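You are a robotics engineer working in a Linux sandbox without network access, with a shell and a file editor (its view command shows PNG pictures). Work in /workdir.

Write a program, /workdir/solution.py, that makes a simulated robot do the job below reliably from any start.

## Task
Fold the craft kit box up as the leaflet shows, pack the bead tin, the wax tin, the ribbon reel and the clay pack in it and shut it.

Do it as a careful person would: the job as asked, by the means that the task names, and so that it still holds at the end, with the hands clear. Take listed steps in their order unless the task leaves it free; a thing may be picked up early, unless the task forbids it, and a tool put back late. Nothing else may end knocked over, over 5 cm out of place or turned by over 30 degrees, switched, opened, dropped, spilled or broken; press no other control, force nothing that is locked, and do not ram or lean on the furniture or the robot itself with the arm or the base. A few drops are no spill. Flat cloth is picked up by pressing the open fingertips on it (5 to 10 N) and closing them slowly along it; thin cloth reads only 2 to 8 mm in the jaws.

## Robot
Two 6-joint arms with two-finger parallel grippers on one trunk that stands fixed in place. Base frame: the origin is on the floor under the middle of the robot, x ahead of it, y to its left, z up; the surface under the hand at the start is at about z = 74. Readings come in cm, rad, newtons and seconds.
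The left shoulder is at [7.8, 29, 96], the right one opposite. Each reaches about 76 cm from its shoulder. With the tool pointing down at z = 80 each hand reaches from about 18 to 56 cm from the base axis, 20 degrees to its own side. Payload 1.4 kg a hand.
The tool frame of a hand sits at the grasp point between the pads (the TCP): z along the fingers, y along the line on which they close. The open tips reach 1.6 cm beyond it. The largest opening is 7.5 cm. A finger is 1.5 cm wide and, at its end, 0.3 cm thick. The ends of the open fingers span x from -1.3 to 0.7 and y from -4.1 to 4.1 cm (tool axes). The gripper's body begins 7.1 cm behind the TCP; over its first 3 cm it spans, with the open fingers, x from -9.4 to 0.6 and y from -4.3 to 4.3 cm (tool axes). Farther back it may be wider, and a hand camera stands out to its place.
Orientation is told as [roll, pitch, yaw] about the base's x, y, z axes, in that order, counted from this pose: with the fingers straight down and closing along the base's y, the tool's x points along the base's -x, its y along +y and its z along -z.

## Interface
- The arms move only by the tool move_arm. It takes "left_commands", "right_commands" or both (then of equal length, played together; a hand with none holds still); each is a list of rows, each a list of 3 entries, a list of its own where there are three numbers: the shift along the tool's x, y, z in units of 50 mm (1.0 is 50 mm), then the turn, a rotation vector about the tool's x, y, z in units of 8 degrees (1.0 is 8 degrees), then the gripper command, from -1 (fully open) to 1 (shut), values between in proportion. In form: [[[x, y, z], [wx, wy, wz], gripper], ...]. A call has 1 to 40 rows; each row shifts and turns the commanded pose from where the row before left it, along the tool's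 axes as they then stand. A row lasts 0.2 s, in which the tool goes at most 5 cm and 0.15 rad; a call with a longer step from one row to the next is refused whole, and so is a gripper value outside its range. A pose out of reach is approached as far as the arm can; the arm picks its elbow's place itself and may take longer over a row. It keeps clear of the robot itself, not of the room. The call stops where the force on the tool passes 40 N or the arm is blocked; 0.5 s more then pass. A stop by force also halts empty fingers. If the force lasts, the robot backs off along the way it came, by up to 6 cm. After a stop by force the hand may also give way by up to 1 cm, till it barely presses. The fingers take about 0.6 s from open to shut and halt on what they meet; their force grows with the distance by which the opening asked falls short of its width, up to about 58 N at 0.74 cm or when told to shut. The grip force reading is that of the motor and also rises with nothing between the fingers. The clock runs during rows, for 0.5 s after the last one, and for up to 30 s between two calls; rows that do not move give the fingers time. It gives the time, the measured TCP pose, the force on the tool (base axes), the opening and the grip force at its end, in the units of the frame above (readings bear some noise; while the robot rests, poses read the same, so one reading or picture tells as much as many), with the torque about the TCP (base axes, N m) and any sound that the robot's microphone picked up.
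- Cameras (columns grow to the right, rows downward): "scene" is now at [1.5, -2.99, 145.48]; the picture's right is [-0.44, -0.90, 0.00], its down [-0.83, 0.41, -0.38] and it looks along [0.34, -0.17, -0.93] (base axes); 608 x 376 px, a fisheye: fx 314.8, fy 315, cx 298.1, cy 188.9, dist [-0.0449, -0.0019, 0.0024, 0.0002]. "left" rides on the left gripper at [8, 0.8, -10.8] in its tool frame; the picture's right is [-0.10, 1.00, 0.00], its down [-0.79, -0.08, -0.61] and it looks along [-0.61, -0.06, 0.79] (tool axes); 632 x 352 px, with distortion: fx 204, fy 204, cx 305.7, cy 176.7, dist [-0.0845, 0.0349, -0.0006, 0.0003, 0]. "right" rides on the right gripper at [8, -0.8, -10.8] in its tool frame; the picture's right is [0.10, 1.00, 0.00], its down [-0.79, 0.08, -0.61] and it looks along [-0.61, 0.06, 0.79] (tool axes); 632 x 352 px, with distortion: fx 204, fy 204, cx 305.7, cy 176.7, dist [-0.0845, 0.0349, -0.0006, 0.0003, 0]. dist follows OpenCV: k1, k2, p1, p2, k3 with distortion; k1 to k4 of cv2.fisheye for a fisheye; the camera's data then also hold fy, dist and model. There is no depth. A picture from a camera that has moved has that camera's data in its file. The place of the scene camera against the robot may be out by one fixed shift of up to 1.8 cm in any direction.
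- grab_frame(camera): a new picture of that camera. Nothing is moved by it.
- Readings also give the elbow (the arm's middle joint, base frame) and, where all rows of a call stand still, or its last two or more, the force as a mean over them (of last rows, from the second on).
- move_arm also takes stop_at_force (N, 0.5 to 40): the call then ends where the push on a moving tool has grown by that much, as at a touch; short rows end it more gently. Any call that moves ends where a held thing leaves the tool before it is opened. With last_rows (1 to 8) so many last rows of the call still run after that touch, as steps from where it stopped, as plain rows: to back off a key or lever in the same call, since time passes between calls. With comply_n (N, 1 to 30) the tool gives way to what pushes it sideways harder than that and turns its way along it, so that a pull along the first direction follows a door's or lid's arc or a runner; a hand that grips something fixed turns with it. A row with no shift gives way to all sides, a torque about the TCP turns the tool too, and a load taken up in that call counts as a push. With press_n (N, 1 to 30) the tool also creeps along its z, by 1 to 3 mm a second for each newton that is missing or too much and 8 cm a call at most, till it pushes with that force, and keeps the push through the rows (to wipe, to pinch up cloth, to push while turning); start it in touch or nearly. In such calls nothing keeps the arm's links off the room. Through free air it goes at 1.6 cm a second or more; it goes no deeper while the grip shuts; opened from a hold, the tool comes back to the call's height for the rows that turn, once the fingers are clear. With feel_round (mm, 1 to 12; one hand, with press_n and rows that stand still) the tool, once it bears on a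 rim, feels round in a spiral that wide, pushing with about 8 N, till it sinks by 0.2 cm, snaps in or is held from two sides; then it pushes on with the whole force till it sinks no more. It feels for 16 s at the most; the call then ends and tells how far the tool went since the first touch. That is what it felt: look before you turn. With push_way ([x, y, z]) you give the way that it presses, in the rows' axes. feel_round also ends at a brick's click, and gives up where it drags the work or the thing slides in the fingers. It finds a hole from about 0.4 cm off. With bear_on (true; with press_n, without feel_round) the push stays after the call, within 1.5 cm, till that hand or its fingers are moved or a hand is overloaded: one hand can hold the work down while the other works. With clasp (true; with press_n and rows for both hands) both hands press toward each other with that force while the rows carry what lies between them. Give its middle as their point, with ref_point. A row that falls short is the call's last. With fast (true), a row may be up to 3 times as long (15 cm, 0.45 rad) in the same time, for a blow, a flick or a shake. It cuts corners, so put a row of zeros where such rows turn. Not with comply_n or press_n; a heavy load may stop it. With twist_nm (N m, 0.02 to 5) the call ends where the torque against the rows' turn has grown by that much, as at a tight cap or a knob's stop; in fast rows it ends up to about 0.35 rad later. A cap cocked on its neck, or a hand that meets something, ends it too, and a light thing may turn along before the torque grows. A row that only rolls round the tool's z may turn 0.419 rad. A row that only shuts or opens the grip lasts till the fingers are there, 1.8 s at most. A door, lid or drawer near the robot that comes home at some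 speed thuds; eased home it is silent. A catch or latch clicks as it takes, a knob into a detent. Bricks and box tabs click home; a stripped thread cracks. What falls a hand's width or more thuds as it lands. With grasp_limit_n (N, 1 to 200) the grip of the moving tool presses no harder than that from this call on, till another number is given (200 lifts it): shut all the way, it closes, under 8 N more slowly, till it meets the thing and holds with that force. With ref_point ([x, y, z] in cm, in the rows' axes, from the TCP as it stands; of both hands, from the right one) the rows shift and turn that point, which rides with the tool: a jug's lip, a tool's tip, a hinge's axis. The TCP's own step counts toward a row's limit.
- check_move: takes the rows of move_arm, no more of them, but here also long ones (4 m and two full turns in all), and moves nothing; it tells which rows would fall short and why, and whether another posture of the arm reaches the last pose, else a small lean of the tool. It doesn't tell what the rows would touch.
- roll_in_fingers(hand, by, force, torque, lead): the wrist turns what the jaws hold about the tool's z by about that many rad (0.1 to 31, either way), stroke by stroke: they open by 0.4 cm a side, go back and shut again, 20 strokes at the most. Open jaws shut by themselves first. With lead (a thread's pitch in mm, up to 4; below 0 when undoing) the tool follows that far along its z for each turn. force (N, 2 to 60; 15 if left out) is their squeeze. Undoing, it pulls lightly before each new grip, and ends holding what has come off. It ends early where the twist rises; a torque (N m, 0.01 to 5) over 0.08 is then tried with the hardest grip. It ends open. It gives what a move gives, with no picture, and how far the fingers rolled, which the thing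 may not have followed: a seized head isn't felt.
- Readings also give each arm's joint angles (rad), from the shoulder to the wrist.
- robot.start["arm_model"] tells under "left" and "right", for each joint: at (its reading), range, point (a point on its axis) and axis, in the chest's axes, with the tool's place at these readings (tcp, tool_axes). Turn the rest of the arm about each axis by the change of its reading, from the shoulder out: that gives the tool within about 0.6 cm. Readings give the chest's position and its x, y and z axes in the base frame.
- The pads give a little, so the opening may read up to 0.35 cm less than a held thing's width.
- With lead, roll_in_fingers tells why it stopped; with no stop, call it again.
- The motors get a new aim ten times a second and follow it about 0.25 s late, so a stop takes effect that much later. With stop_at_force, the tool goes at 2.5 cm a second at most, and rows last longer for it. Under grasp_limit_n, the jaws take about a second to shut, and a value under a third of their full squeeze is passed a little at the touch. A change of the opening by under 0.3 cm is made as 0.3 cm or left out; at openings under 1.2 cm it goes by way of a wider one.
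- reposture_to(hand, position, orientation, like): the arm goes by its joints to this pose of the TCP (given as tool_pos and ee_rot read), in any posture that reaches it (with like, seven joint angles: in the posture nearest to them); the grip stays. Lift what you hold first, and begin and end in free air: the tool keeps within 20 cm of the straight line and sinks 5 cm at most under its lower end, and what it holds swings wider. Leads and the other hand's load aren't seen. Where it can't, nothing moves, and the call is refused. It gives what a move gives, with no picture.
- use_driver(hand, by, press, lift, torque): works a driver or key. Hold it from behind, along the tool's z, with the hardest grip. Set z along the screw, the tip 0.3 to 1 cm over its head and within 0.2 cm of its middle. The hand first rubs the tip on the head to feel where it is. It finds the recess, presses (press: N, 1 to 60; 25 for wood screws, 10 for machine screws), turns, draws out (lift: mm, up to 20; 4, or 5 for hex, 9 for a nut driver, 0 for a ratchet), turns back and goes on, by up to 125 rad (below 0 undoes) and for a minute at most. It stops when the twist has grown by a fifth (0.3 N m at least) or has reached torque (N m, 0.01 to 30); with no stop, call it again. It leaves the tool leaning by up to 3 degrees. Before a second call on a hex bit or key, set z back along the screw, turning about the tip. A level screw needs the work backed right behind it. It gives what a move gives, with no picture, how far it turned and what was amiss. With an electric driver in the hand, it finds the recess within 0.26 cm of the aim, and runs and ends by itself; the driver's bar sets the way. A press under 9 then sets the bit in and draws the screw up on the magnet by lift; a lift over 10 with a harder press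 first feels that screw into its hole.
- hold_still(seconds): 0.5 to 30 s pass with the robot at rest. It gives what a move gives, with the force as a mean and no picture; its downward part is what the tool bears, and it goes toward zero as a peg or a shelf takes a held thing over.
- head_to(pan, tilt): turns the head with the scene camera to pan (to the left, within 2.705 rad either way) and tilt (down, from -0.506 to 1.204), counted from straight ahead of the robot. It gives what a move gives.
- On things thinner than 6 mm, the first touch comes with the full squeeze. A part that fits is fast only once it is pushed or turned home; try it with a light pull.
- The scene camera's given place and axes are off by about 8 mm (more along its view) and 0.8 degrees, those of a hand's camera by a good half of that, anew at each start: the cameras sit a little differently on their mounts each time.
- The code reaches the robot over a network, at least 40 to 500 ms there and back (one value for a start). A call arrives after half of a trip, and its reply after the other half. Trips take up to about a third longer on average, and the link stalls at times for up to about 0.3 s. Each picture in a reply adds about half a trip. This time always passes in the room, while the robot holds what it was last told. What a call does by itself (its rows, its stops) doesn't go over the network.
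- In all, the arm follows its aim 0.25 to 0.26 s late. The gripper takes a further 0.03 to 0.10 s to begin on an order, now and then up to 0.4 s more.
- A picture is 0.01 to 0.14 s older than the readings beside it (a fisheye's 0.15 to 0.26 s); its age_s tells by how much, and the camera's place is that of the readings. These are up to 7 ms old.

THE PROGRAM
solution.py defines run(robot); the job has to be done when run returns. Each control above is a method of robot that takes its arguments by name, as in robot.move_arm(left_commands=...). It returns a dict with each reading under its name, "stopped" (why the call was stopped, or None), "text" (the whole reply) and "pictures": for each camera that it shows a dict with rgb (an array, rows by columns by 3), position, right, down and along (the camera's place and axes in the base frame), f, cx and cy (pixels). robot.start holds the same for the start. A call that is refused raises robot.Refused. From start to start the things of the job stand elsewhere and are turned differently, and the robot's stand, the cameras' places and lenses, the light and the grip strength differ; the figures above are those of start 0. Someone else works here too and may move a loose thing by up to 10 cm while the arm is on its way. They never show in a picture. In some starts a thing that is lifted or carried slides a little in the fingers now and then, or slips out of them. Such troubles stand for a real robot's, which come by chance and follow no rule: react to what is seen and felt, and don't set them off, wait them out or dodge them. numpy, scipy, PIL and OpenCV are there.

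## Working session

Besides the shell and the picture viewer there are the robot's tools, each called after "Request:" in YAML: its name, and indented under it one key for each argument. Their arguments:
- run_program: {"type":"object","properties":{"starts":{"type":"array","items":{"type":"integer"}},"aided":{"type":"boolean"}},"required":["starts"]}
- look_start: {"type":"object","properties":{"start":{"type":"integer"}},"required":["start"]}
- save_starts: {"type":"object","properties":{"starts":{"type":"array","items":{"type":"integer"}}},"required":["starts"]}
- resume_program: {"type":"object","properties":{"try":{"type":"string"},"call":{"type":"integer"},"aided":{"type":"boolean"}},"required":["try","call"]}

Start 0 reads:
time_s: 0.0
left_tool_pos: [30.08, 14.54, 98.26]
left_ee_rot: [0.003, -0.007, -0.011]
left_ft_force: [-0.5, -0.3, -0.4]
left_moment: [0.0, -0.01, -0.03]
left_gripper_width: 7.5
left_grip_force: 0.1
left_joint angles: [0.501, 0.194, 0.0, 1.6, 1.342, 1.578, 0.492]
left_elbow: [12.21, 26.59, 121.9]
right_tool_pos: [35.77, -16.17, 95.12]
right_ee_rot: [0.01, 0.005, 0.01]
right_ft_force: [0.4, 0.5, 0.3]
right_moment: [-0.01, 0.03, -0.02]
right_gripper_width: 7.5
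right_grip_force: 0.0
right_joint angles: [0.38, 0.377, 0.0, 1.491, 1.274, 1.559, 0.37]
right_elbow: [16.88, -25.61, 120.49]
chest position: [0.01, -0.0, 96.0]
chest axes: [[1.0, 0.0, 0.0], [0.0, 1.0, 0.0], [0.0, 0.0, 1.0]]
head pan, tilt: [-0.456, 1.183]
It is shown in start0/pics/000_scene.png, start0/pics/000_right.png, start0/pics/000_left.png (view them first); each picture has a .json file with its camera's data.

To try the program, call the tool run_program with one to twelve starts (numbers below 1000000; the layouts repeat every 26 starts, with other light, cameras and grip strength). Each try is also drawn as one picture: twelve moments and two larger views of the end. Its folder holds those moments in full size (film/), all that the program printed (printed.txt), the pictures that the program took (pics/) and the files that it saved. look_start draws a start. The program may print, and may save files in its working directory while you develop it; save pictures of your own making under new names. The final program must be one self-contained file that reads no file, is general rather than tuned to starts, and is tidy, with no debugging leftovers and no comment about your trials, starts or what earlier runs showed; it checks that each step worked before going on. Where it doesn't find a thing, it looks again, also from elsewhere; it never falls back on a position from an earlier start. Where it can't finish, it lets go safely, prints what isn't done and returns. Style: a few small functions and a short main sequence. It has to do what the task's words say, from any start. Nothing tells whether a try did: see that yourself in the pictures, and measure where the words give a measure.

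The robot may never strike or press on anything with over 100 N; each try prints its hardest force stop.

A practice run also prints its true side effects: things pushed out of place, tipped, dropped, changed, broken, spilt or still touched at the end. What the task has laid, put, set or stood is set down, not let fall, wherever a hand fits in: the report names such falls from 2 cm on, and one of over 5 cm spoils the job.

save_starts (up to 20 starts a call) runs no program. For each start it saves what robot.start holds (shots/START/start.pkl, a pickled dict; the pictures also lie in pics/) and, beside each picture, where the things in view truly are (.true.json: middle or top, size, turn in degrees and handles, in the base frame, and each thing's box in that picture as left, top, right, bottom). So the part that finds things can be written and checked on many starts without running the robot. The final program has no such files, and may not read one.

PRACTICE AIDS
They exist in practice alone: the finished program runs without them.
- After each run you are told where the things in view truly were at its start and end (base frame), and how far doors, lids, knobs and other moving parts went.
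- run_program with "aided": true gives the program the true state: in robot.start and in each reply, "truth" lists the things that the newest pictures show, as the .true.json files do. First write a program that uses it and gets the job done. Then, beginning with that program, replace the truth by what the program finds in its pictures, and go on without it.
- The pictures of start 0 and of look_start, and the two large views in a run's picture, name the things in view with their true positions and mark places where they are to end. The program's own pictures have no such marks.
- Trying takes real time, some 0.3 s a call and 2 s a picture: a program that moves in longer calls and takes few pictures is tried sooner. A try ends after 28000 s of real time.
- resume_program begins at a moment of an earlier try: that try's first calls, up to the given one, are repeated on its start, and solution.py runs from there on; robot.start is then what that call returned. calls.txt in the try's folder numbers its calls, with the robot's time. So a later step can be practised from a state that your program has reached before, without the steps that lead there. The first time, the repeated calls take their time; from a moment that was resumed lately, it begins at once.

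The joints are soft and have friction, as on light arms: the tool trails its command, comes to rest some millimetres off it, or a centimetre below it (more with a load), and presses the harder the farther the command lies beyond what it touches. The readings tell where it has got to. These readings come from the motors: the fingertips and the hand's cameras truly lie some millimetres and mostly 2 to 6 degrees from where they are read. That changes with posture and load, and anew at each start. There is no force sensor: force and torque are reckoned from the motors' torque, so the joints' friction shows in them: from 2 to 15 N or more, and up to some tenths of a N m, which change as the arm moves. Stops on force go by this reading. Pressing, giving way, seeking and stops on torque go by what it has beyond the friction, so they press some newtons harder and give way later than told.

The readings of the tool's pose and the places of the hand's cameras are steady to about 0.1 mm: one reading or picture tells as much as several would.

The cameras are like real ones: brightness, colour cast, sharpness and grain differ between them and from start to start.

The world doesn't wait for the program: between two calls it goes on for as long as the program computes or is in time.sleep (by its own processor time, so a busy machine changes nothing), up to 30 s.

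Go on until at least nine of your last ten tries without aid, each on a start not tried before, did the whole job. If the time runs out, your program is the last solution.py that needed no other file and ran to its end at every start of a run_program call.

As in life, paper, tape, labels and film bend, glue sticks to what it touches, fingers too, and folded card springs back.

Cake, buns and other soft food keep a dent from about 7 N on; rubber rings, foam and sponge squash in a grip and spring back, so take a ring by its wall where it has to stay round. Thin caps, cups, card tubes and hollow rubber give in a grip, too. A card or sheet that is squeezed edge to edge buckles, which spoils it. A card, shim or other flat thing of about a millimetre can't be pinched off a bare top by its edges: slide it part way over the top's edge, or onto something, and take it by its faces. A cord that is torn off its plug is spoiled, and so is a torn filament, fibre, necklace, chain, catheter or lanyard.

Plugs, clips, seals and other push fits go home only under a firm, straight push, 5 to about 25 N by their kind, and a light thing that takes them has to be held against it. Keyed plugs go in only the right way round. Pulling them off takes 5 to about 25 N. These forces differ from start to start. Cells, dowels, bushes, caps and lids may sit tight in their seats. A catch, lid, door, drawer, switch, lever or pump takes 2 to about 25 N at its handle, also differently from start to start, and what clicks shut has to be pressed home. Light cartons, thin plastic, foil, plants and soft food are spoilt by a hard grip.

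```bash
cd /workdir; ls -laR . | head -50; cat start0/pics/*.json; nproc; free -g
```

```text
.:
total 16
drwxr-xr-x  4 agent agent 4096 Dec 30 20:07 .
drwxr-xr-x 22 root  root  4096 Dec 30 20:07 ..
drwxr-xr-x  2 agent agent 4096 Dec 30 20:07 pics
drwxr-xr-x  3 agent agent 4096 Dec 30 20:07 start0

./pics:
total 8
drwxr-xr-x 2 agent agent 4096 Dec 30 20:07 .
drwxr-xr-x 4 agent agent 4096 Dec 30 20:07 ..

./start0:
total 12
drwxr-xr-x 3 agent agent 4096 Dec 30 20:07 .
drwxr-xr-x 4 agent agent 4096 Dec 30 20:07 ..
drwxr-xr-x 2 agent agent 4096 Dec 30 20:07 pics

./start0/pics:
total 1012
drwxr-xr-x 2 agent agent   4096 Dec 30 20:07 .
drwxr-xr-x 3 agent agent   4096 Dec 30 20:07 ..
-rw-r--r-- 1 agent agent    275 Jan  1  1970 000_left.json
-rw-r--r-- 1 agent agent 322828 Jan  1  1970 000_left.png
-rw-r--r-- 1 agent agent    273 Jan  1  1970 000_right.json
-rw-r--r-- 1 agent agent 342182 Jan  1  1970 000_right.png
-rw-r--r-- 1 agent agent    272 Jan  1  1970 000_scene.json
-rw-r--r-- 1 agent agent 344564 Jan  1  1970 000_scene.png
{"position": [22.02, 15.46, 108.94], "right": [0.1065, 0.9943, 0.0046], "down": [0.7826, -0.0867, 0.6164], "along": [0.6132, -0.062, -0.7874], "f": 204.0, "cx": 305.7, "cy": 176.7, "fy": 204.0, "dist": [-0.0845, 0.0349, -0.0006, 0.0003, 0], "model": "radial", "age_s": 0.039}{"position": [27.91, -17.13, 105.87], "right": [-0.1092, 0.9939, 0.0108], "down": [0.79, 0.0801, 0.6078], "along": [0.6033, 0.075, -0.7939], "f": 204.0, "cx": 305.7, "cy": 176.7, "fy": 204.0, "dist": [-0.0845, 0.0349, -0.0006, 0.0003, 0], "model": "radial", "age_s": 0.044}{"position": [1.5, -2.99, 145.48], "right": [-0.4398, -0.8981, 0.0], "down": [-0.8316, 0.4072, -0.3777], "along": [0.3392, -0.1661, -0.9259], "f": 314.8, "cx": 298.1, "cy": 188.9, "fy": 315.0, "dist": [-0.0449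, -0.0019, 0.0024, 0.0002], "model": "fisheye", "age_s": 0.233}2
               total        used        free      shared  buff/cache   available
Mem:               3           0           3           0           0           3
Swap:              0           0           0
```

View /workdir/start0/pics/000_scene.png

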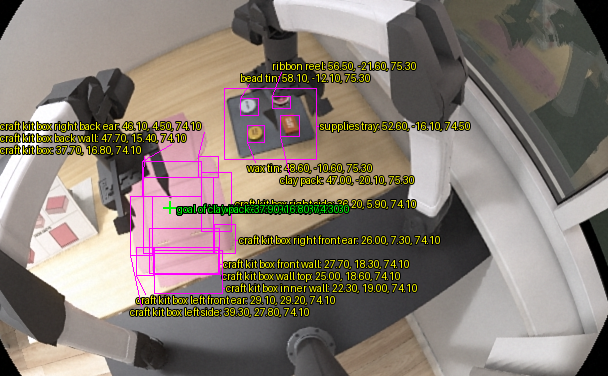

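View /workdir/start0/pics/000_right.png

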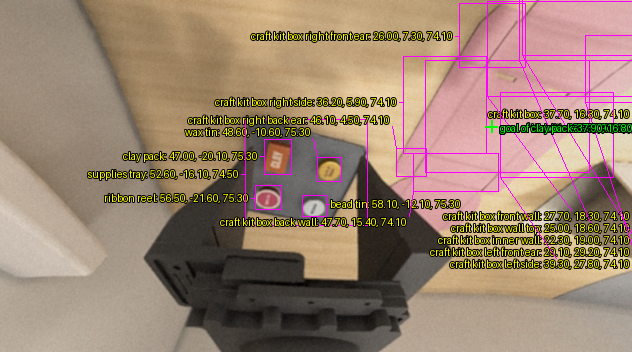

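View /workdir/start0/pics/000_left.png

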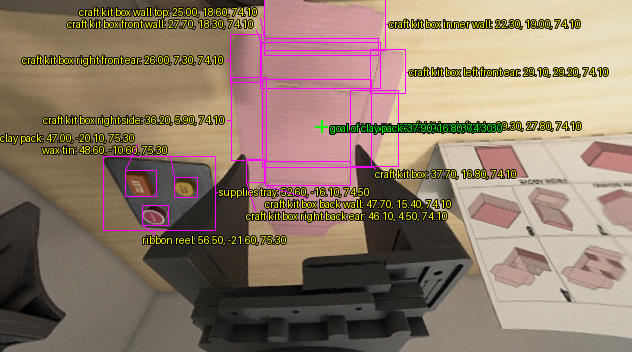

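Request:
save_starts:
  starts: [0,1,2,3,4,5,6,7,8,9,10,11,12,13,14,15,16,17,18,19]

```text
shots/0: start.pkl, pics/000_scene.true.json, pics/000_right.true.json, pics/000_left.true.json
shots/1: start.pkl, pics/000_scene.true.json, pics/000_right.true.json, pics/000_left.true.json
shots/2: start.pkl, pics/000_scene.true.json, pics/000_right.true.json, pics/000_left.true.json
shots/3: start.pkl, pics/000_scene.true.json, pics/000_right.true.json, pics/000_left.true.json
shots/4: start.pkl, pics/000_scene.true.json, pics/000_right.true.json, pics/000_left.true.json
shots/5: start.pkl, pics/000_scene.true.json, pics/000_right.true.json, pics/000_left.true.json
shots/6: start.pkl, pics/000_scene.true.json, pics/000_right.true.json, pics/000_left.true.json
shots/7: start.pkl, pics/000_scene.true.json, pics/000_right.true.json, pics/000_left.true.json
shots/8: start.pkl, pics/000_scene.true.json, pics/000_right.true.json, pics/000_left.true.json
shots/9: start.pkl, pics/000_scene.true.json, pics/000_right.true.json, pics/000_left.true.json
shots/10: start.pkl, pics/000_scene.true.json, pics/000_right.true.json, pics/000_left.true.json
shots/11: start.pkl, pics/000_scene.true.json, pics/000_right.true.json, pics/000_left.true.json
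shots/12: start.pkl, pics/000_scene.true.json, pics/000_right.true.json, pics/000_left.true.json
shots/13: start.pkl, pics/000_scene.true.json, pics/000_right.true.json, pics/000_left.true.json
shots/14: start.pkl, pics/000_scene.true.json, pics/000_right.true.json, pics/000_left.true.json
shots/15: start.pkl, pics/000_scene.true.json, pics/000_right.true.json, pics/000_left.true.json
shots/16: start.pkl, pics/000_scene.true.json, pics/000_right.true.json, pics/000_left.true.json
shots/17: start.pkl, pics/000_scene.true.json, pics/000_right.true.json, pics/000_left.true.json
shots/18: start.pkl, pics/000_scene.true.json, pics/000_right.true.json, pics/000_left.true.json
shots/19: start.pkl, pics/000_scene.true.json, pics/000_right.true.json, pics/000_left.true.json
```

Request:
save_starts:
  starts: [20,21,22,23,24,25]

```text
shots/20: start.pkl, pics/000_scene.true.json, pics/000_right.true.json, pics/000_left.true.json
shots/21: start.pkl, pics/000_scene.true.json, pics/000_right.true.json, pics/000_left.true.json
shots/22: start.pkl, pics/000_scene.true.json, pics/000_right.true.json, pics/000_left.true.json
shots/23: start.pkl, pics/000_scene.true.json, pics/000_right.true.json, pics/000_left.true.json
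shots/24: start.pkl, pics/000_scene.true.json, pics/000_right.true.json, pics/000_left.true.json
shots/25: start.pkl, pics/000_scene.true.json, pics/000_right.true.json, pics/000_left.true.json
```

```bash
cd /workdir; ls -R shots/0; for f in shots/0/pics/*.true.json; do echo $f; cat $f; echo; done; python3 -c "
import pickle
d=pickle.load(open('shots/0/start.pkl','rb'))
for k,v in d.items():
    if k=='pictures':
        for c,p in v.items(): print(c,{a:(b.shape if hasattr(b,'shape') and a=='rgb' else b) for a,b in p.items()})
    else: print(k,':',v)
"; python3 --version; pip list 2>/dev/null
```

```text
shots/0:
pics
start.pkl

shots/0/pics:
000_left.json
000_left.png
000_left.true.json
000_right.json
000_right.png
000_right.true.json
000_scene.json
000_scene.png
000_scene.true.json
shots/0/pics/000_left.true.json
{"time_s": 0.0, "things": [{"name": "craft kit box", "centre": [37.7, 16.8, 74.1], "size": [17.3, 15.3, 0.3], "yaw": -98.0, "tilt": 0, "foot_top_z": [74.0, 74.3], "box": [262, 79, 371, 167]}, {"name": "bead tin", "centre": [58.1, -12.1, 75.3], "size": [4.8, 4.8, 1.8], "yaw": 171.0, "tilt": 0, "foot_top_z": [74.4, 76.2]}, {"name": "craft kit box inside", "top": [37.9, 16.8, 74.3], "size": [14.6, 11.6], "yaw": -98.0}, {"name": "wax tin", "centre": [48.6, -10.6, 75.3], "size": [4.2, 4.2, 1.8], "yaw": 171.0, "tilt": 0, "foot_top_z": [74.4, 76.2], "box": [174, 177, 197, 197]}, {"name": "ribbon reel", "centre": [56.5, -21.6, 75.3], "size": [5.0, 5.0, 1.8], "yaw": 171.0, "tilt": 0, "foot_top_z": [74.4, 76.2], "box": [142, 205, 168, 225]}, {"name": "clay pack", "centre": [47.0, -20.1, 75.3], "size": [5.6, 3.8, 1.8], "yaw": 171.0, "tilt": 0, "foot_top_z": [74.4, 76.2], "box": [125, 170, 156, 196]}, {"name": "craft kit box front wall", "centre": [27.7, 18.3, 74.1],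 "moves": "turns", "axis": [0.14, 0.99, 0.0], "pivot": [30.1, 17.9, 74.1], "now": -0.0, "shut_open": [90.0, 0.0], "box": [260, 42, 380, 88]}, {"name": "craft kit box wall top", "centre": [25.0, 18.6, 74.1], "moves": "turns", "axis": [0.14, 0.99, 0.0], "pivot": [25.4, 18.6, 74.1], "now": -0.0, "shut_open": [90.0, 0.0], "box": [264, 38, 378, 55]}, {"name": "craft kit box right front ear", "centre": [26.0, 7.3, 74.1], "handles": [[23.8, 8.1, 74.1]], "moves": "turns", "axis": [0.14, 0.99, 0.0], "pivot": [28.9, 6.9, 74.1], "now": -0.0, "shut_open": [90.0, 0.0], "box": [230, 34, 261, 82]}, {"name": "craft kit box inner wall", "centre": [22.3, 19.0, 74.1], "handles": [[20.8, 19.2, 74.1]], "moves": "turns", "axis": [0.14, 0.99, 0.0], "pivot": [24.7, 18.7, 74.1], "now": -0.0, "shut_open": [90.0, 0.0], "box": [264, -5, 385, 50]}, {"name": "craft kit box right side", "centre": [36.2, 5.9, 74.1], "moves": "turns", "axis": [-0.99, 0.14, 0.0], "pivot": [36.5, 8.3, 74.1], "now": 0.0, "shut_open": [90.0, 0.0], "box": [231, 77, 266, 160]}, {"name": "supplies tray", "centre": [52.6, -16.1, 74.5], "size": [21.0, 21.0, 1.0], "yaw": 171.0, "tilt": 0, "foot_top_z": [74.0, 75.0], "box": [103, 156, 215, 230]}, {"name": "craft kit box left front ear", "centre": [29.1, 29.2, 74.1], "handles": [[26.7, 28.6, 74.1]], "moves": "turns", "axis": [0.14, 0.99, 0.0], "pivot": [32.0, 28.9, 74.1], "now": -0.0, "shut_open": [90.0, 0.0], "box": [370, 49, 405, 93]}, {"name": "craft kit box left side", "centre": [39.3, 27.8, 74.1], "moves": "turns", "axis": [0.99, -0.14, 0.0], "pivot": [38.9, 25.4, 74.1], "now": 0.0, "shut_open": [90.0, 0.0], "box": [350, 90, 398, 166]}, {"name": "craft kit box back wall", "centre": [47.7, 15.4, 74.1], "moves": "turns", "axis": [-0.14, -0.99, 0.0], "pivot": [45.3, 15.8, 74.1],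 "now": -0.0, "shut_open": [90.0, 0.0], "box": [265, 161, 350, 185]}, {"name": "craft kit box right back ear", "centre": [46.1, 4.5, 74.1], "handles": [[48.2, 4.6, 74.1]], "moves": "turns", "axis": [-0.14, -0.99, 0.0], "pivot": [43.4, 4.8, 74.1], "now": 0.0, "shut_open": [90.0, 0.0], "box": [246, 159, 264, 182]}]}
shots/0/pics/000_right.true.json
{"time_s": 0.0, "things": [{"name": "craft kit box", "centre": [37.7, 16.8, 74.1], "size": [17.3, 15.3, 0.3], "yaw": -98.0, "tilt": 0, "foot_top_z": [74.0, 74.3], "box": [425, 60, 589, 172]}, {"name": "bead tin", "centre": [58.1, -12.1, 75.3], "size": [4.8, 4.8, 1.8], "yaw": 171.0, "tilt": 0, "foot_top_z": [74.4, 76.2], "box": [302, 195, 326, 216]}, {"name": "craft kit box inside", "top": [37.9, 16.8, 74.3], "size": [14.6, 11.6], "yaw": -98.0}, {"name": "wax tin", "centre": [48.6, -10.6, 75.3], "size": [4.2, 4.2, 1.8], "yaw": 171.0, "tilt": 0, "foot_top_z": [74.4, 76.2], "box": [317, 157, 341, 181]}, {"name": "ribbon reel", "centre": [56.5, -21.6, 75.3], "size": [5.0, 5.0, 1.8], "yaw": 171.0, "tilt": 0, "foot_top_z": [74.4, 76.2], "box": [255, 185, 281, 209]}, {"name": "clay pack", "centre": [47.0, -20.1, 75.3], "size": [5.6, 3.8, 1.8], "yaw": 171.0, "tilt": 0, "foot_top_z": [74.4, 76.2], "box": [264, 139, 291, 174]}, {"name": "craft kit box front wall", "centre": [27.7, 18.3, 74.1], "moves": "turns", "axis": [0.14, 0.99, 0.0], "pivot": [30.1, 17.9, 74.1], "now": -0.0, "shut_open": [90.0, 0.0], "box": [487, 1, 656, 96]}, {"name": "craft kit box wall top", "centre": [25.0, 18.6, 74.1], "moves": "turns", "axis": [0.14, 0.99, 0.0], "pivot": [25.4, 18.6, 74.1], "now": -0.0, "shut_open": [90.0, 0.0], "box": [519, -5, 662, 60]}, {"name": "craft kit box right front ear", "centre": [26.0, 7.3, 74.1], "handles": [[23.8, 8.1, 74.1]], "moves":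 "turns", "axis": [0.14, 0.99, 0.0], "pivot": [28.9, 6.9, 74.1], "now": -0.0, "shut_open": [90.0, 0.0], "box": [459, 3, 525, 67]}, {"name": "craft kit box inner wall", "centre": [22.3, 19.0, 74.1], "handles": [[20.8, 19.2, 74.1]], "moves": "turns", "axis": [0.14, 0.99, 0.0], "pivot": [24.7, 18.7, 74.1], "now": -0.0, "shut_open": [90.0, 0.0], "box": [522, -110, 790, 55]}, {"name": "craft kit box right side", "centre": [36.2, 5.9, 74.1], "moves": "turns", "axis": [-0.99, 0.14, 0.0], "pivot": [36.5, 8.3, 74.1], "now": 0.0, "shut_open": [90.0, 0.0], "box": [403, 56, 486, 153]}, {"name": "supplies tray", "centre": [52.6, -16.1, 74.5], "size": [21.0, 21.0, 1.0], "yaw": 171.0, "tilt": 0, "foot_top_z": [74.0, 75.0], "box": [245, 119, 367, 225]}, {"name": "craft kit box left front ear", "centre": [29.1, 29.2, 74.1], "handles": [[26.7, 28.6, 74.1]], "moves": "turns", "axis": [0.14, 0.99, 0.0], "pivot": [32.0, 28.9, 74.1], "now": -0.0, "shut_open": [90.0, 0.0], "box": [585, 35, 691, 102]}, {"name": "craft kit box left side", "centre": [39.3, 27.8, 74.1], "moves": "turns", "axis": [0.99, -0.14, 0.0], "pivot": [38.9, 25.4, 74.1], "now": 0.0, "shut_open": [90.0, 0.0], "box": [500, 92, 613, 177]}, {"name": "craft kit box back wall", "centre": [47.7, 15.4, 74.1], "moves": "turns", "axis": [-0.14, -0.99, 0.0], "pivot": [45.3, 15.8, 74.1], "now": -0.0, "shut_open": [90.0, 0.0], "box": [413, 153, 498, 191]}, {"name": "craft kit box right back ear", "centre": [46.1, 4.5, 74.1], "handles": [[48.2, 4.6, 74.1]], "moves": "turns", "axis": [-0.14, -0.99, 0.0], "pivot": [43.4, 4.8, 74.1], "now": 0.0, "shut_open": [90.0, 0.0], "box": [396, 148, 426, 176]}]}
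shots/0/pics/000_scene.true.json
{"time_s": 0.0, "things": [{"name": "craft kit box", "centre": [37.7, 16.8, 74.1], "size": [17.3, 15.3, 0.3], "yaw": -98.0, "tilt": 0, "foot_top_z": [74.0, 74.3], "box": [143, 177, 213, 253]}, {"name": "bead tin", "centre": [58.1, -12.1, 75.3], "size": [4.8, 4.8, 1.8], "yaw": 171.0, "tilt": 0, "foot_top_z": [74.4, 76.2], "box": [240, 98, 258, 115]}, {"name": "craft kit box inside", "top": [37.9, 16.8, 74.3], "size": [14.6, 11.6], "yaw": -98.0}, {"name": "wax tin", "centre": [48.6, -10.6, 75.3], "size": [4.2, 4.2, 1.8], "yaw": 171.0, "tilt": 0, "foot_top_z": [74.4, 76.2], "box": [247, 125, 264, 142]}, {"name": "ribbon reel", "centre": [56.5, -21.6, 75.3], "size": [5.0, 5.0, 1.8], "yaw": 171.0, "tilt": 0, "foot_top_z": [74.4, 76.2], "box": [272, 96, 290, 108]}, {"name": "clay pack", "centre": [47.0, -20.1, 75.3], "size": [5.6, 3.8, 1.8], "yaw": 171.0, "tilt": 0, "foot_top_z": [74.4, 76.2], "box": [280, 115, 299, 136]}, {"name": "craft kit box front wall", "centre": [27.7, 18.3, 74.1], "moves": "turns", "axis": [0.14, 0.99, 0.0], "pivot": [30.1, 17.9, 74.1], "now": -0.0, "shut_open": [90.0, 0.0], "box": [149, 228, 219, 273]}, {"name": "craft kit box wall top", "centre": [25.0, 18.6, 74.1], "moves": "turns", "axis": [0.14, 0.99, 0.0], "pivot": [25.4, 18.6, 74.1], "now": -0.0, "shut_open": [90.0, 0.0], "box": [153, 247, 218, 274]}, {"name": "craft kit box right front ear", "centre": [26.0, 7.3, 74.1], "handles": [[23.8, 8.1, 74.1]], "moves": "turns", "axis": [0.14, 0.99, 0.0], "pivot": [28.9, 6.9, 74.1], "now": -0.0, "shut_open": [90.0, 0.0], "box": [214, 224, 235, 253]}, {"name": "craft kit box inner wall", "centre": [22.3, 19.0, 74.1], "handles": [[20.8, 19.2, 74.1]], "moves": "turns", "axis": [0.14, 0.99, 0.0], "pivot": [24.7, 18.7, 74.1],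 "now": -0.0, "shut_open": [90.0, 0.0], "box": [154, 250, 222, 293]}, {"name": "craft kit box right side", "centre": [36.2, 5.9, 74.1], "moves": "turns", "axis": [-0.99, 0.14, 0.0], "pivot": [36.5, 8.3, 74.1], "now": 0.0, "shut_open": [90.0, 0.0], "box": [201, 172, 231, 231]}, {"name": "supplies tray", "centre": [52.6, -16.1, 74.5], "size": [21.0, 21.0, 1.0], "yaw": 171.0, "tilt": 0, "foot_top_z": [74.0, 75.0], "box": [224, 88, 316, 159]}, {"name": "craft kit box left front ear", "centre": [29.1, 29.2, 74.1], "handles": [[26.7, 28.6, 74.1]], "moves": "turns", "axis": [0.14, 0.99, 0.0], "pivot": [32.0, 28.9, 74.1], "now": -0.0, "shut_open": [90.0, 0.0], "box": [136, 247, 154, 275]}, {"name": "craft kit box left side", "centre": [39.3, 27.8, 74.1], "moves": "turns", "axis": [0.99, -0.14, 0.0], "pivot": [38.9, 25.4, 74.1], "now": 0.0, "shut_open": [90.0, 0.0], "box": [130, 196, 152, 255]}, {"name": "craft kit box back wall", "centre": [47.7, 15.4, 74.1], "moves": "turns", "axis": [-0.14, -0.99, 0.0], "pivot": [45.3, 15.8, 74.1], "now": -0.0, "shut_open": [90.0, 0.0], "box": [142, 161, 201, 196]}, {"name": "craft kit box right back ear", "centre": [46.1, 4.5, 74.1], "handles": [[48.2, 4.6, 74.1]], "moves": "turns", "axis": [-0.14, -0.99, 0.0], "pivot": [43.4, 4.8, 74.1], "now": 0.0, "shut_open": [90.0, 0.0], "box": [198, 156, 218, 177]}]}
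stopped : None
text : time_s: 0.0
left_tool_pos: [30.08, 14.54, 98.26]
left_ee_rot: [0.003, -0.007, -0.011]
left_ft_force: [-0.5, -0.3, -0.4]
left_moment: [0.0, -0.01, -0.03]
left_gripper_width: 7.5
left_grip_force: 0.1
left_joint angles: [0.501, 0.194, 0.0, 1.6, 1.342, 1.578, 0.492]
left_elbow: [12.21, 26.59, 121.9]
right_tool_pos: [35.77, -16.17, 95.12]
right_ee_rot: [0.01, 0.005, 0.01]
right_ft_force: [0.4, 0.5, 0.3]
right_moment: [-0.01, 0.03, -0.02]
right_gripper_width: 7.5
right_grip_force: 0.0
right_joint angles: [0.38, 0.377, 0.0, 1.491, 1.274, 1.559, 0.37]
right_elbow: [16.88, -25.61, 120.49]
chest position: [0.01, -0.0, 96.0]
chest axes: [[1.0, 0.0, 0.0], [0.0, 1.0, 0.0], [0.0, 0.0, 1.0]]
head pan, tilt: [-0.456, 1.183]
time_s : 0.0
left_tool_pos : [30.08, 14.54, 98.26]
left_ee_rot : [0.003, -0.007, -0.011]
left_ft_force : [-0.5, -0.3, -0.4]
left_moment : [0.0, -0.01, -0.03]
left_gripper_width : 7.5
left_grip_force : 0.1
left_joint angles : [0.501, 0.194, 0.0, 1.6, 1.342, 1.578, 0.492]
left_elbow : [12.21, 26.59, 121.9]
right_tool_pos : [35.77, -16.17, 95.12]
right_ee_rot : [0.01, 0.005, 0.01]
right_ft_force : [0.4, 0.5, 0.3]
right_moment : [-0.01, 0.03, -0.02]
right_gripper_width : 7.5
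right_grip_force : 0.0
right_joint angles : [0.38, 0.377, 0.0, 1.491, 1.274, 1.559, 0.37]
right_elbow : [16.88, -25.61, 120.49]
chest position : [0.01, -0.0, 96.0]
chest axes : [[1.0, 0.0, 0.0], [0.0, 1.0, 0.0], [0.0, 0.0, 1.0]]
head pan, tilt : [-0.456, 1.183]
scene {'position': array([  1.5 ,  -2.99, 145.48]), 'right': array([-0.4398, -0.8981,  0.    ]), 'down': array([-0.8316,  0.4072, -0.3777]), 'along': array([ 0.3392, -0.1661, -0.9259]), 'f': 314.8, 'cx': 298.1, 'cy': 188.9, 'fy': 315.0, 'dist': array([-0.0449, -0.0019,  0.0024,  0.0002]), 'model': 'fisheye', 'age_s': 0.233, 'rgb': (376, 608, 3)}
right {'position': array([ 27.91, -17.13, 105.87]), 'right': array([-0.1092,  0.9939,  0.0108]), 'down': array([0.79  , 0.0801, 0.6078]), 'along': array([ 0.6033,  0.075 , -0.7939]), 'f': 204.0, 'cx': 305.7, 'cy': 176.7, 'fy': 204.0, 'dist': array([-0.0845,  0.0349, -0.0006,  0.0003,  0.    ]), 'model': 'radial', 'age_s': 0.044, 'rgb': (352, 632, 3)}
left {'position': array([ 22.02,  15.46, 108.94]), 'right': array([0.1065, 0.9943, 0.0046]), 'down': array([ 0.7826, -0.0867,  0.6164]), 'along': array([ 0.6132, -0.062 , -0.7874]), 'f': 204.0, 'cx': 305.7, 'cy': 176.7, 'fy': 204.0, 'dist': array([-0.0845,  0.0349, -0.0006,  0.0003,  0.    ]), 'model': 'radial', 'age_s': 0.039, 'rgb': (352, 632, 3)}
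arm_model : {'left': {'at': [0.50143, 0.19408, 0.0, 1.60064, 1.34251, 1.57778, 0.49166], 'range': [[-2.58309, 3.01942], [-1.53589, 2.05949], [0.0, 0.0], [0.03491, 3.05433], [-1.53589, 1.53589], [0.03491, 3.10669], [-2.05949, 2.05949]], 'point': [[6.0, 30.0, -4.09], [7.75, 29.04, 0.0], [7.75, 29.04, 0.0], [12.22, 26.59, 25.9], [34.33, 14.46, 26.32], [37.83, 12.55, 18.94], [34.39, 14.46, 15.39]], 'axis': [[0.0, 0.0, -1.0], [0.4808, 0.8769, 0.0], [0.0, 0.0, 0.0], [0.4808, 0.8769, 0.0], [0.4808, 0.8769, 0.0], [0.8769, -0.4807, 0.0046], [-0.0073, -0.0039, 1.0]], 'slides': [False, False, False, False, False, False, False], 'tcp': [30.08, 14.56, 2.26], 'tool_axes': [[-0.9999, 0.0099, -0.0073], [0.0099, 0.9999, 0.0039], [0.0073, 0.0039, -1.0]]}, 'right': {'at': [0.38066, 0.37717, 0.0, 1.49051, 1.27479, 1.55928, 0.36949], 'range': [[-2.58309, 3.01942], [-1.53589, 2.05949], [0.0, 0.0], [0.03491, 3.05433], [-1.53589, 1.53589], [0.03491, 3.10669], [-2.05949, 2.05949]], 'point': [[6.0, -30.0, -4.09], [7.86, -29.25, 0.0], [7.86, -29.25, 0.0], [16.88, -25.64, 24.54], [40.26, -16.29, 23.12], [43.93, -14.82, 15.71], [40.24, -16.25, 12.19]], 'axis': [[0.0, 0.0, 1.0], [-0.3715, 0.9284, 0.0], [0.0, 0.0, 0.0], [-0.3715, 0.9284, 0.0], [-0.3715, 0.9284, 0.0], [-0.9284, -0.3715, 0.0009], [-0.0051, 0.0104, -0.9999]], 'slides': [False, False, False, False, False, False, False], 'tcp': [35.77, -16.17, -0.89], 'tool_axes': [[-0.9999, -0.0111, 0.005], [-0.011, 0.9999, 0.0105], [-0.0051, 0.0104, -0.9999]]}}
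Python 3.13.15
```

```bash
cd /workdir; python3 -c "
import numpy, scipy, cv2, PIL; print(numpy.__version__, scipy.__version__, cv2.__version__, PIL.__version__)
import importlib
for m in ['matplotlib','mujoco','skimage','sklearn','torch']:
    try: importlib.import_module(m); print(m,'ok')
    except Exception as e: print(m,'no')
"
mkdir -p tmp
python3 -c "
import pickle, cv2, numpy as np
d=pickle.load(open('shots/0/start.pkl','rb'))
for c in ['scene','left','right']:
    im=d['pictures'][c]['rgb'][:,:,::-1]
    cv2.imwrite(f'tmp/s0_{c}.png',cv2.resize(im,None,fx=2.5,fy=2.5,interpolation=cv2.INTER_CUBIC))
"
```

```text
2.3.5 1.16.1 4.12.0 12.3.0
matplotlib no
mujoco ok
skimage no
sklearn no
torch no
```

View /workdir/tmp/s0_scene.png

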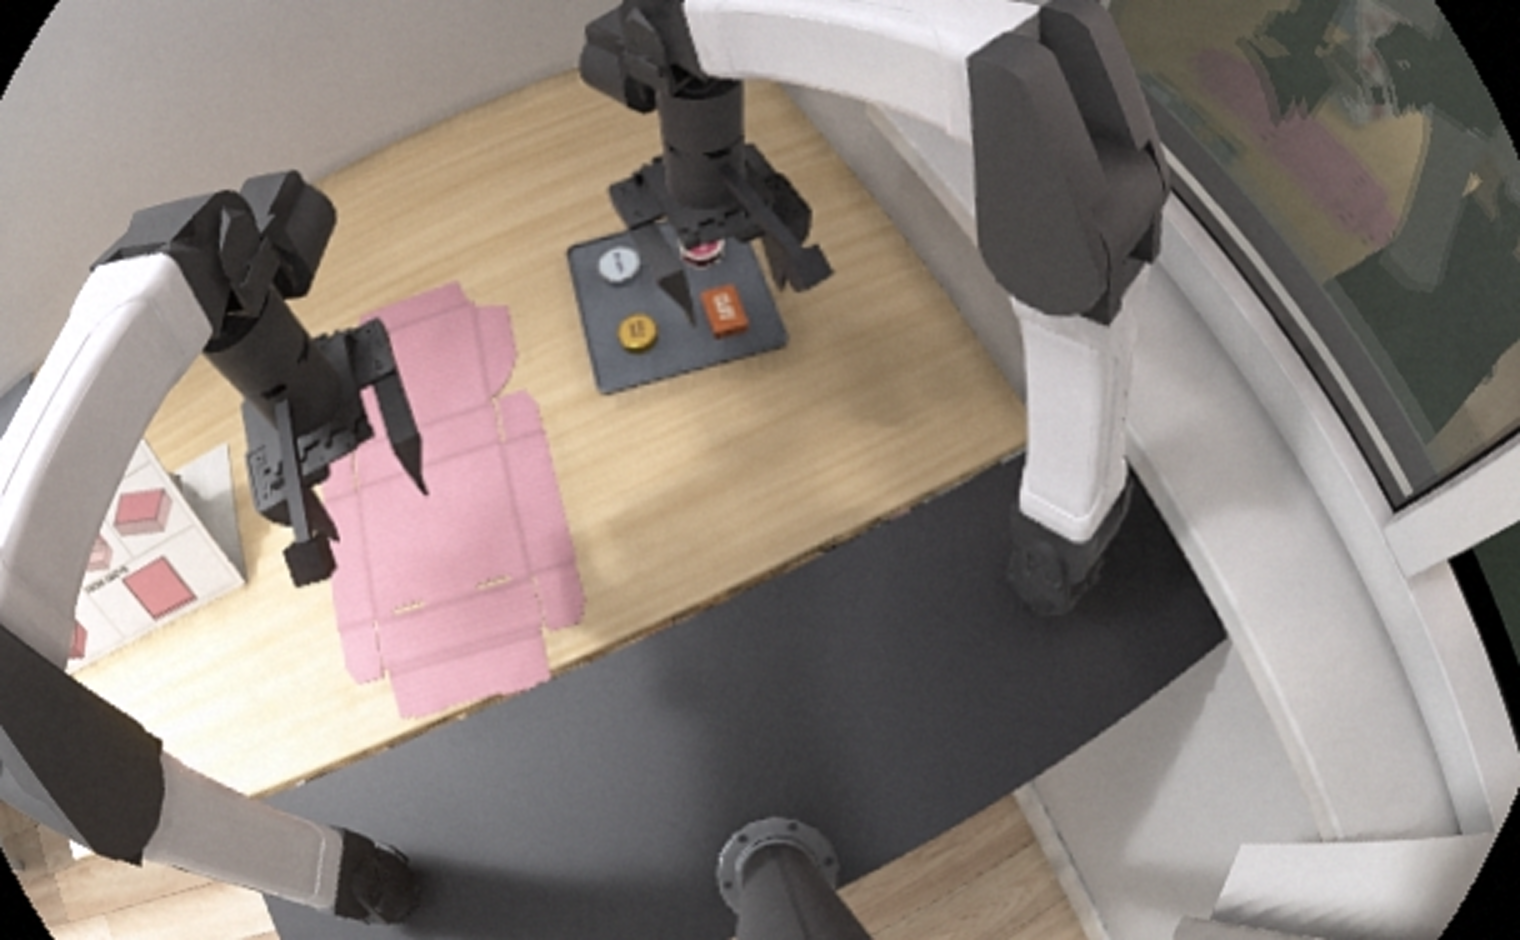

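View /workdir/tmp/s0_left.png

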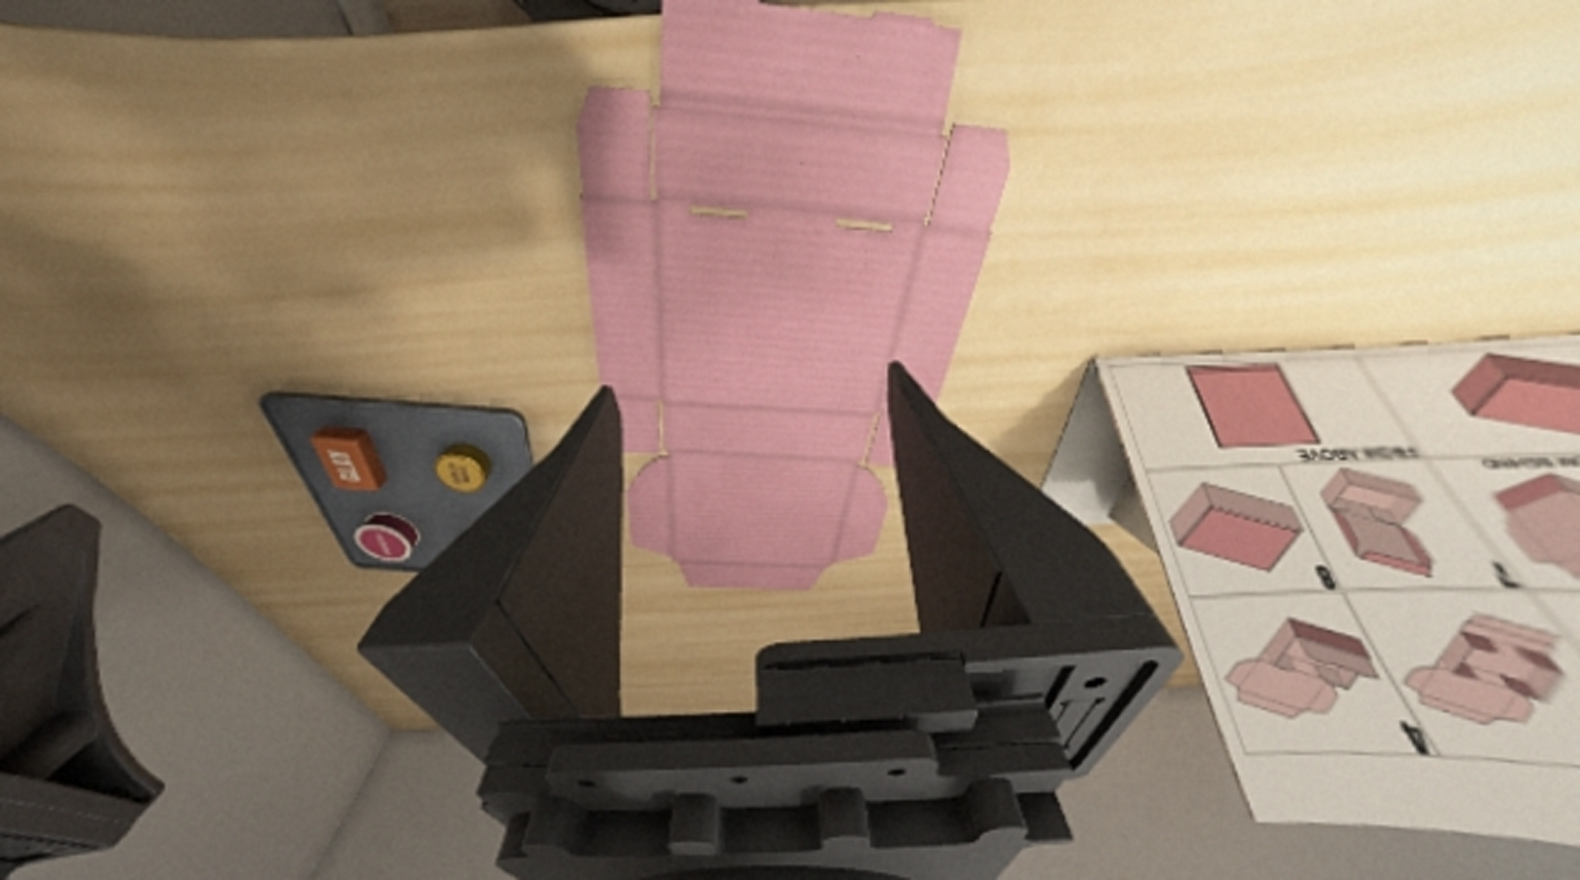

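```bash
cd /workdir; python3 -c "
import pickle, cv2, numpy as np, json
ims=[]
for s in range(26):
    d=pickle.load(open(f'shots/{s}/start.pkl','rb'))
    im=d['pictures']['scene']['rgb'][:,:,::-1].copy()
    cv2.putText(im,str(s),(10,30),0,1,(0,255,0),2)
    ims.append(im)
    T={}
    for c in ['scene','left','right']:
        for t in json.load(open(f'shots/{s}/pics/000_{c}.true.json'))['things']: T[t['name']]=t
    b=T['craft kit box']
    print(s,b['centre'],b['size'],b['yaw'],'| tray',T.get('supplies tray',{}).get('centre'),T.get('supplies tray',{}).get('yaw'), '| L',d['left_tool_pos'],'R',d['right_tool_pos'],d['head pan, tilt'],d['chest position'])
ims+= [np.zeros_like(ims[0])]
for k in range(3):
    g=np.vstack([np.hstack(ims[k*9+r*3:k*9+r*3+3]) for r in range(3)])
    cv2.imwrite(f'tmp/grid{k}.png',g)
"
```

```text
0 [37.7, 16.8, 74.1] [17.3, 15.3, 0.3] -98.0 | tray [52.6, -16.1, 74.5] 171.0 | L [30.08, 14.54, 98.26] R [35.77, -16.17, 95.12] [-0.456, 1.183] [0.01, -0.0, 96.0]
1 [33.3, 11.1, 74.1] [17.3, 15.3, 0.3] -47.0 | tray None None | L [30.83, 12.67, 95.1] R [24.74, -10.93, 101.89] [-0.155, 1.035] [0.01, -0.01, 96.0]
2 [34.9, 14.2, 74.1] [17.3, 15.3, 0.3] -109.0 | tray None None | L [32.07, 8.28, 95.24] R [22.07, -50.15, 101.53] [0.361, 0.934] [-0.01, 0.0, 96.0]
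3 [29.7, 14.2, 74.1] [17.3, 15.3, 0.3] -42.0 | tray None None | L [35.66, 17.1, 95.18] R [29.67, -15.07, 99.12] [0.435, 1.201] [0.02, 0.01, 96.0]
4 [38.1, 19.3, 74.1] [17.3, 15.3, 0.3] -90.0 | tray [37.4, -8.6, 74.5] 161.0 | L [29.82, 15.32, 100.63] R [31.72, -9.52, 95.15] [0.318, 1.023] [0.0, 0.01, 95.99]
5 [39.9, 15.9, 74.1] [17.3, 15.3, 0.3] -81.0 | tray [47.5, -18.2, 74.5] 68.0 | L [30.56, 13.48, 101.45] R [33.89, -19.91, 95.11] [-0.377, 1.201] [-0.0, 0.0, 95.99]
6 [33.9, 18.7, 74.1] [17.3, 15.3, 0.3] -37.0 | tray None None | L [35.29, 17.45, 95.08] R [31.71, -9.4, 95.1] [0.237, 0.864] [0.01, 0.0, 95.98]
7 [35.3, 19.2, 74.1] [17.3, 15.3, 0.3] -98.0 | tray [48.3, -18.9, 74.5] -149.0 | L [32.46, 7.57, 95.21] R [37.54, -27.12, 95.12] [0.042, 1.201] [0.02, 0.0, 96.01]
8 [45.1, 17.8, 74.1] [17.3, 15.3, 0.3] -127.0 | tray [54.2, -19.6, 74.5] 142.0 | L [27.01, 4.72, 99.44] R [32.93, -21.59, 97.94] [-0.454, 1.201] [-0.01, 0.01, 95.99]
9 [35.2, 16.8, 74.1] [17.3, 15.3, 0.3] -88.0 | tray None None | L [30.76, 11.63, 95.37] R [25.98, -46.19, 101.59] [0.38, 0.897] [0.01, 0.01, 95.99]
10 [40.6, 20.3, 74.1] [17.3, 15.3, 0.3] -123.0 | tray [41.4, -15.8, 74.5] -98.0 | L [25.99, 8.58, 100.76] R [26.1, -46.36, 100.27] [0.024, 1.201] [-0.0, -0.01, 95.99]
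11 [35.8, 20.2, 74.1] [17.3, 15.3, 0.3] -103.0 | tray [36.9, -12.1, 74.5] 3.0 | L [30.05, 14.71, 102.07] R [30.21, -13.65, 99.58] [0.035, 0.826] [0.02, -0.01, 95.99]
12 [42.0, 11.6, 74.1] [17.3, 15.3, 0.3] -81.0 | tray [34.5, -20.0, 74.5] -38.0 | L [26.1, 6.96, 97.41] R [29.0, -16.56, 102.01] [-0.047, 1.201] [0.01, -0.01, 95.98]
13 [33.1, 12.2, 74.1] [17.3, 15.3, 0.3] -91.0 | tray None None | L [26.34, 7.2, 100.91] R [23.27, -49.5, 101.44] [-0.077, 0.824] [-0.01, -0.02, 96.0]
14 [34.9, 7.7, 74.1] [17.3, 15.3, 0.3] -21.0 | tray None None | L [30.6, 13.44, 97.28] R [31.46, -10.67, 95.11] [0.71, 0.902] [0.0, 0.0, 96.0]
15 [39.3, 17.2, 74.1] [17.3, 15.3, 0.3] -61.0 | tray None None | L [29.13, 16.28, 97.38] R [34.25, -50.04, 95.26] [-0.23, 1.201] [0.01, 0.0, 96.0]
16 [36.6, 17.3, 74.1] [17.3, 15.3, 0.3] -123.0 | tray None None | L [30.79, 12.72, 95.06] R [24.3, -47.81, 101.55] [-0.358, 1.201] [0.0, -0.0, 95.99]
17 [40.3, 11.7, 74.1] [17.3, 15.3, 0.3] -82.0 | tray [46.9, -27.2, 74.5] 83.0 | L [26.83, 4.59, 95.27] R [34.57, -25.41, 95.05] [-0.176, 1.201] [-0.04, -0.03, 96.01]
18 [31.8, 15.6, 74.1] [17.3, 15.3, 0.3] -104.0 | tray None None | L [31.6, 10.71, 95.21] R [25.57, -46.88, 100.2] [-0.405, 1.201] [-0.0, -0.0, 96.01]
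19 [48.0, 21.5, 74.1] [17.3, 15.3, 0.3] -92.0 | tray [54.1, -10.8, 74.5] -31.0 | L [30.67, 13.14, 97.69] R [27.39, -45.22, 102.05] [-0.302, 1.201] [0.01, -0.01, 96.0]
20 [39.7, 16.0, 74.1] [17.3, 15.3, 0.3] -31.0 | tray None None | L [35.66, 22.9, 97.36] R [25.66, -8.5, 98.93] [0.384, 0.929] [0.01, 0.01, 95.97]
21 [42.5, 20.7, 74.1] [17.3, 15.3, 0.3] -52.0 | tray [57.3, -4.3, 74.5] -137.0 | L [29.32, 15.93, 98.76] R [31.03, -11.5, 95.12] [0.342, 1.119] [0.01, -0.01, 95.98]
22 [33.2, 11.0, 74.1] [17.3, 15.3, 0.3] -85.0 | tray [48.2, -22.4, 74.5] -50.0 | L [26.54, 5.45, 95.35] R [35.8, -23.7, 95.06] [0.127, 1.058] [-0.01, -0.02, 96.02]
23 [31.6, 20.5, 74.1] [17.3, 15.3, 0.3] -103.0 | tray None None | L [26.12, 8.43, 100.69] R [26.07, -46.36, 101.7] [0.475, 1.061] [0.01, -0.01, 96.02]
24 [40.4, 20.2, 74.1] [17.3, 15.3, 0.3] -105.0 | tray None None | L [30.73, 13.15, 95.15] R [26.22, -46.38, 97.82] [0.483, 1.023] [0.0, 0.01, 96.0]
25 [29.4, 15.4, 74.1] [17.3, 15.3, 0.3] -86.0 | tray [37.7, -13.1, 74.5] 115.0 | L [35.23, 18.26, 95.34] R [31.26, -11.41, 97.13] [-0.136, 0.789] [0.02, -0.01, 96.02]
```

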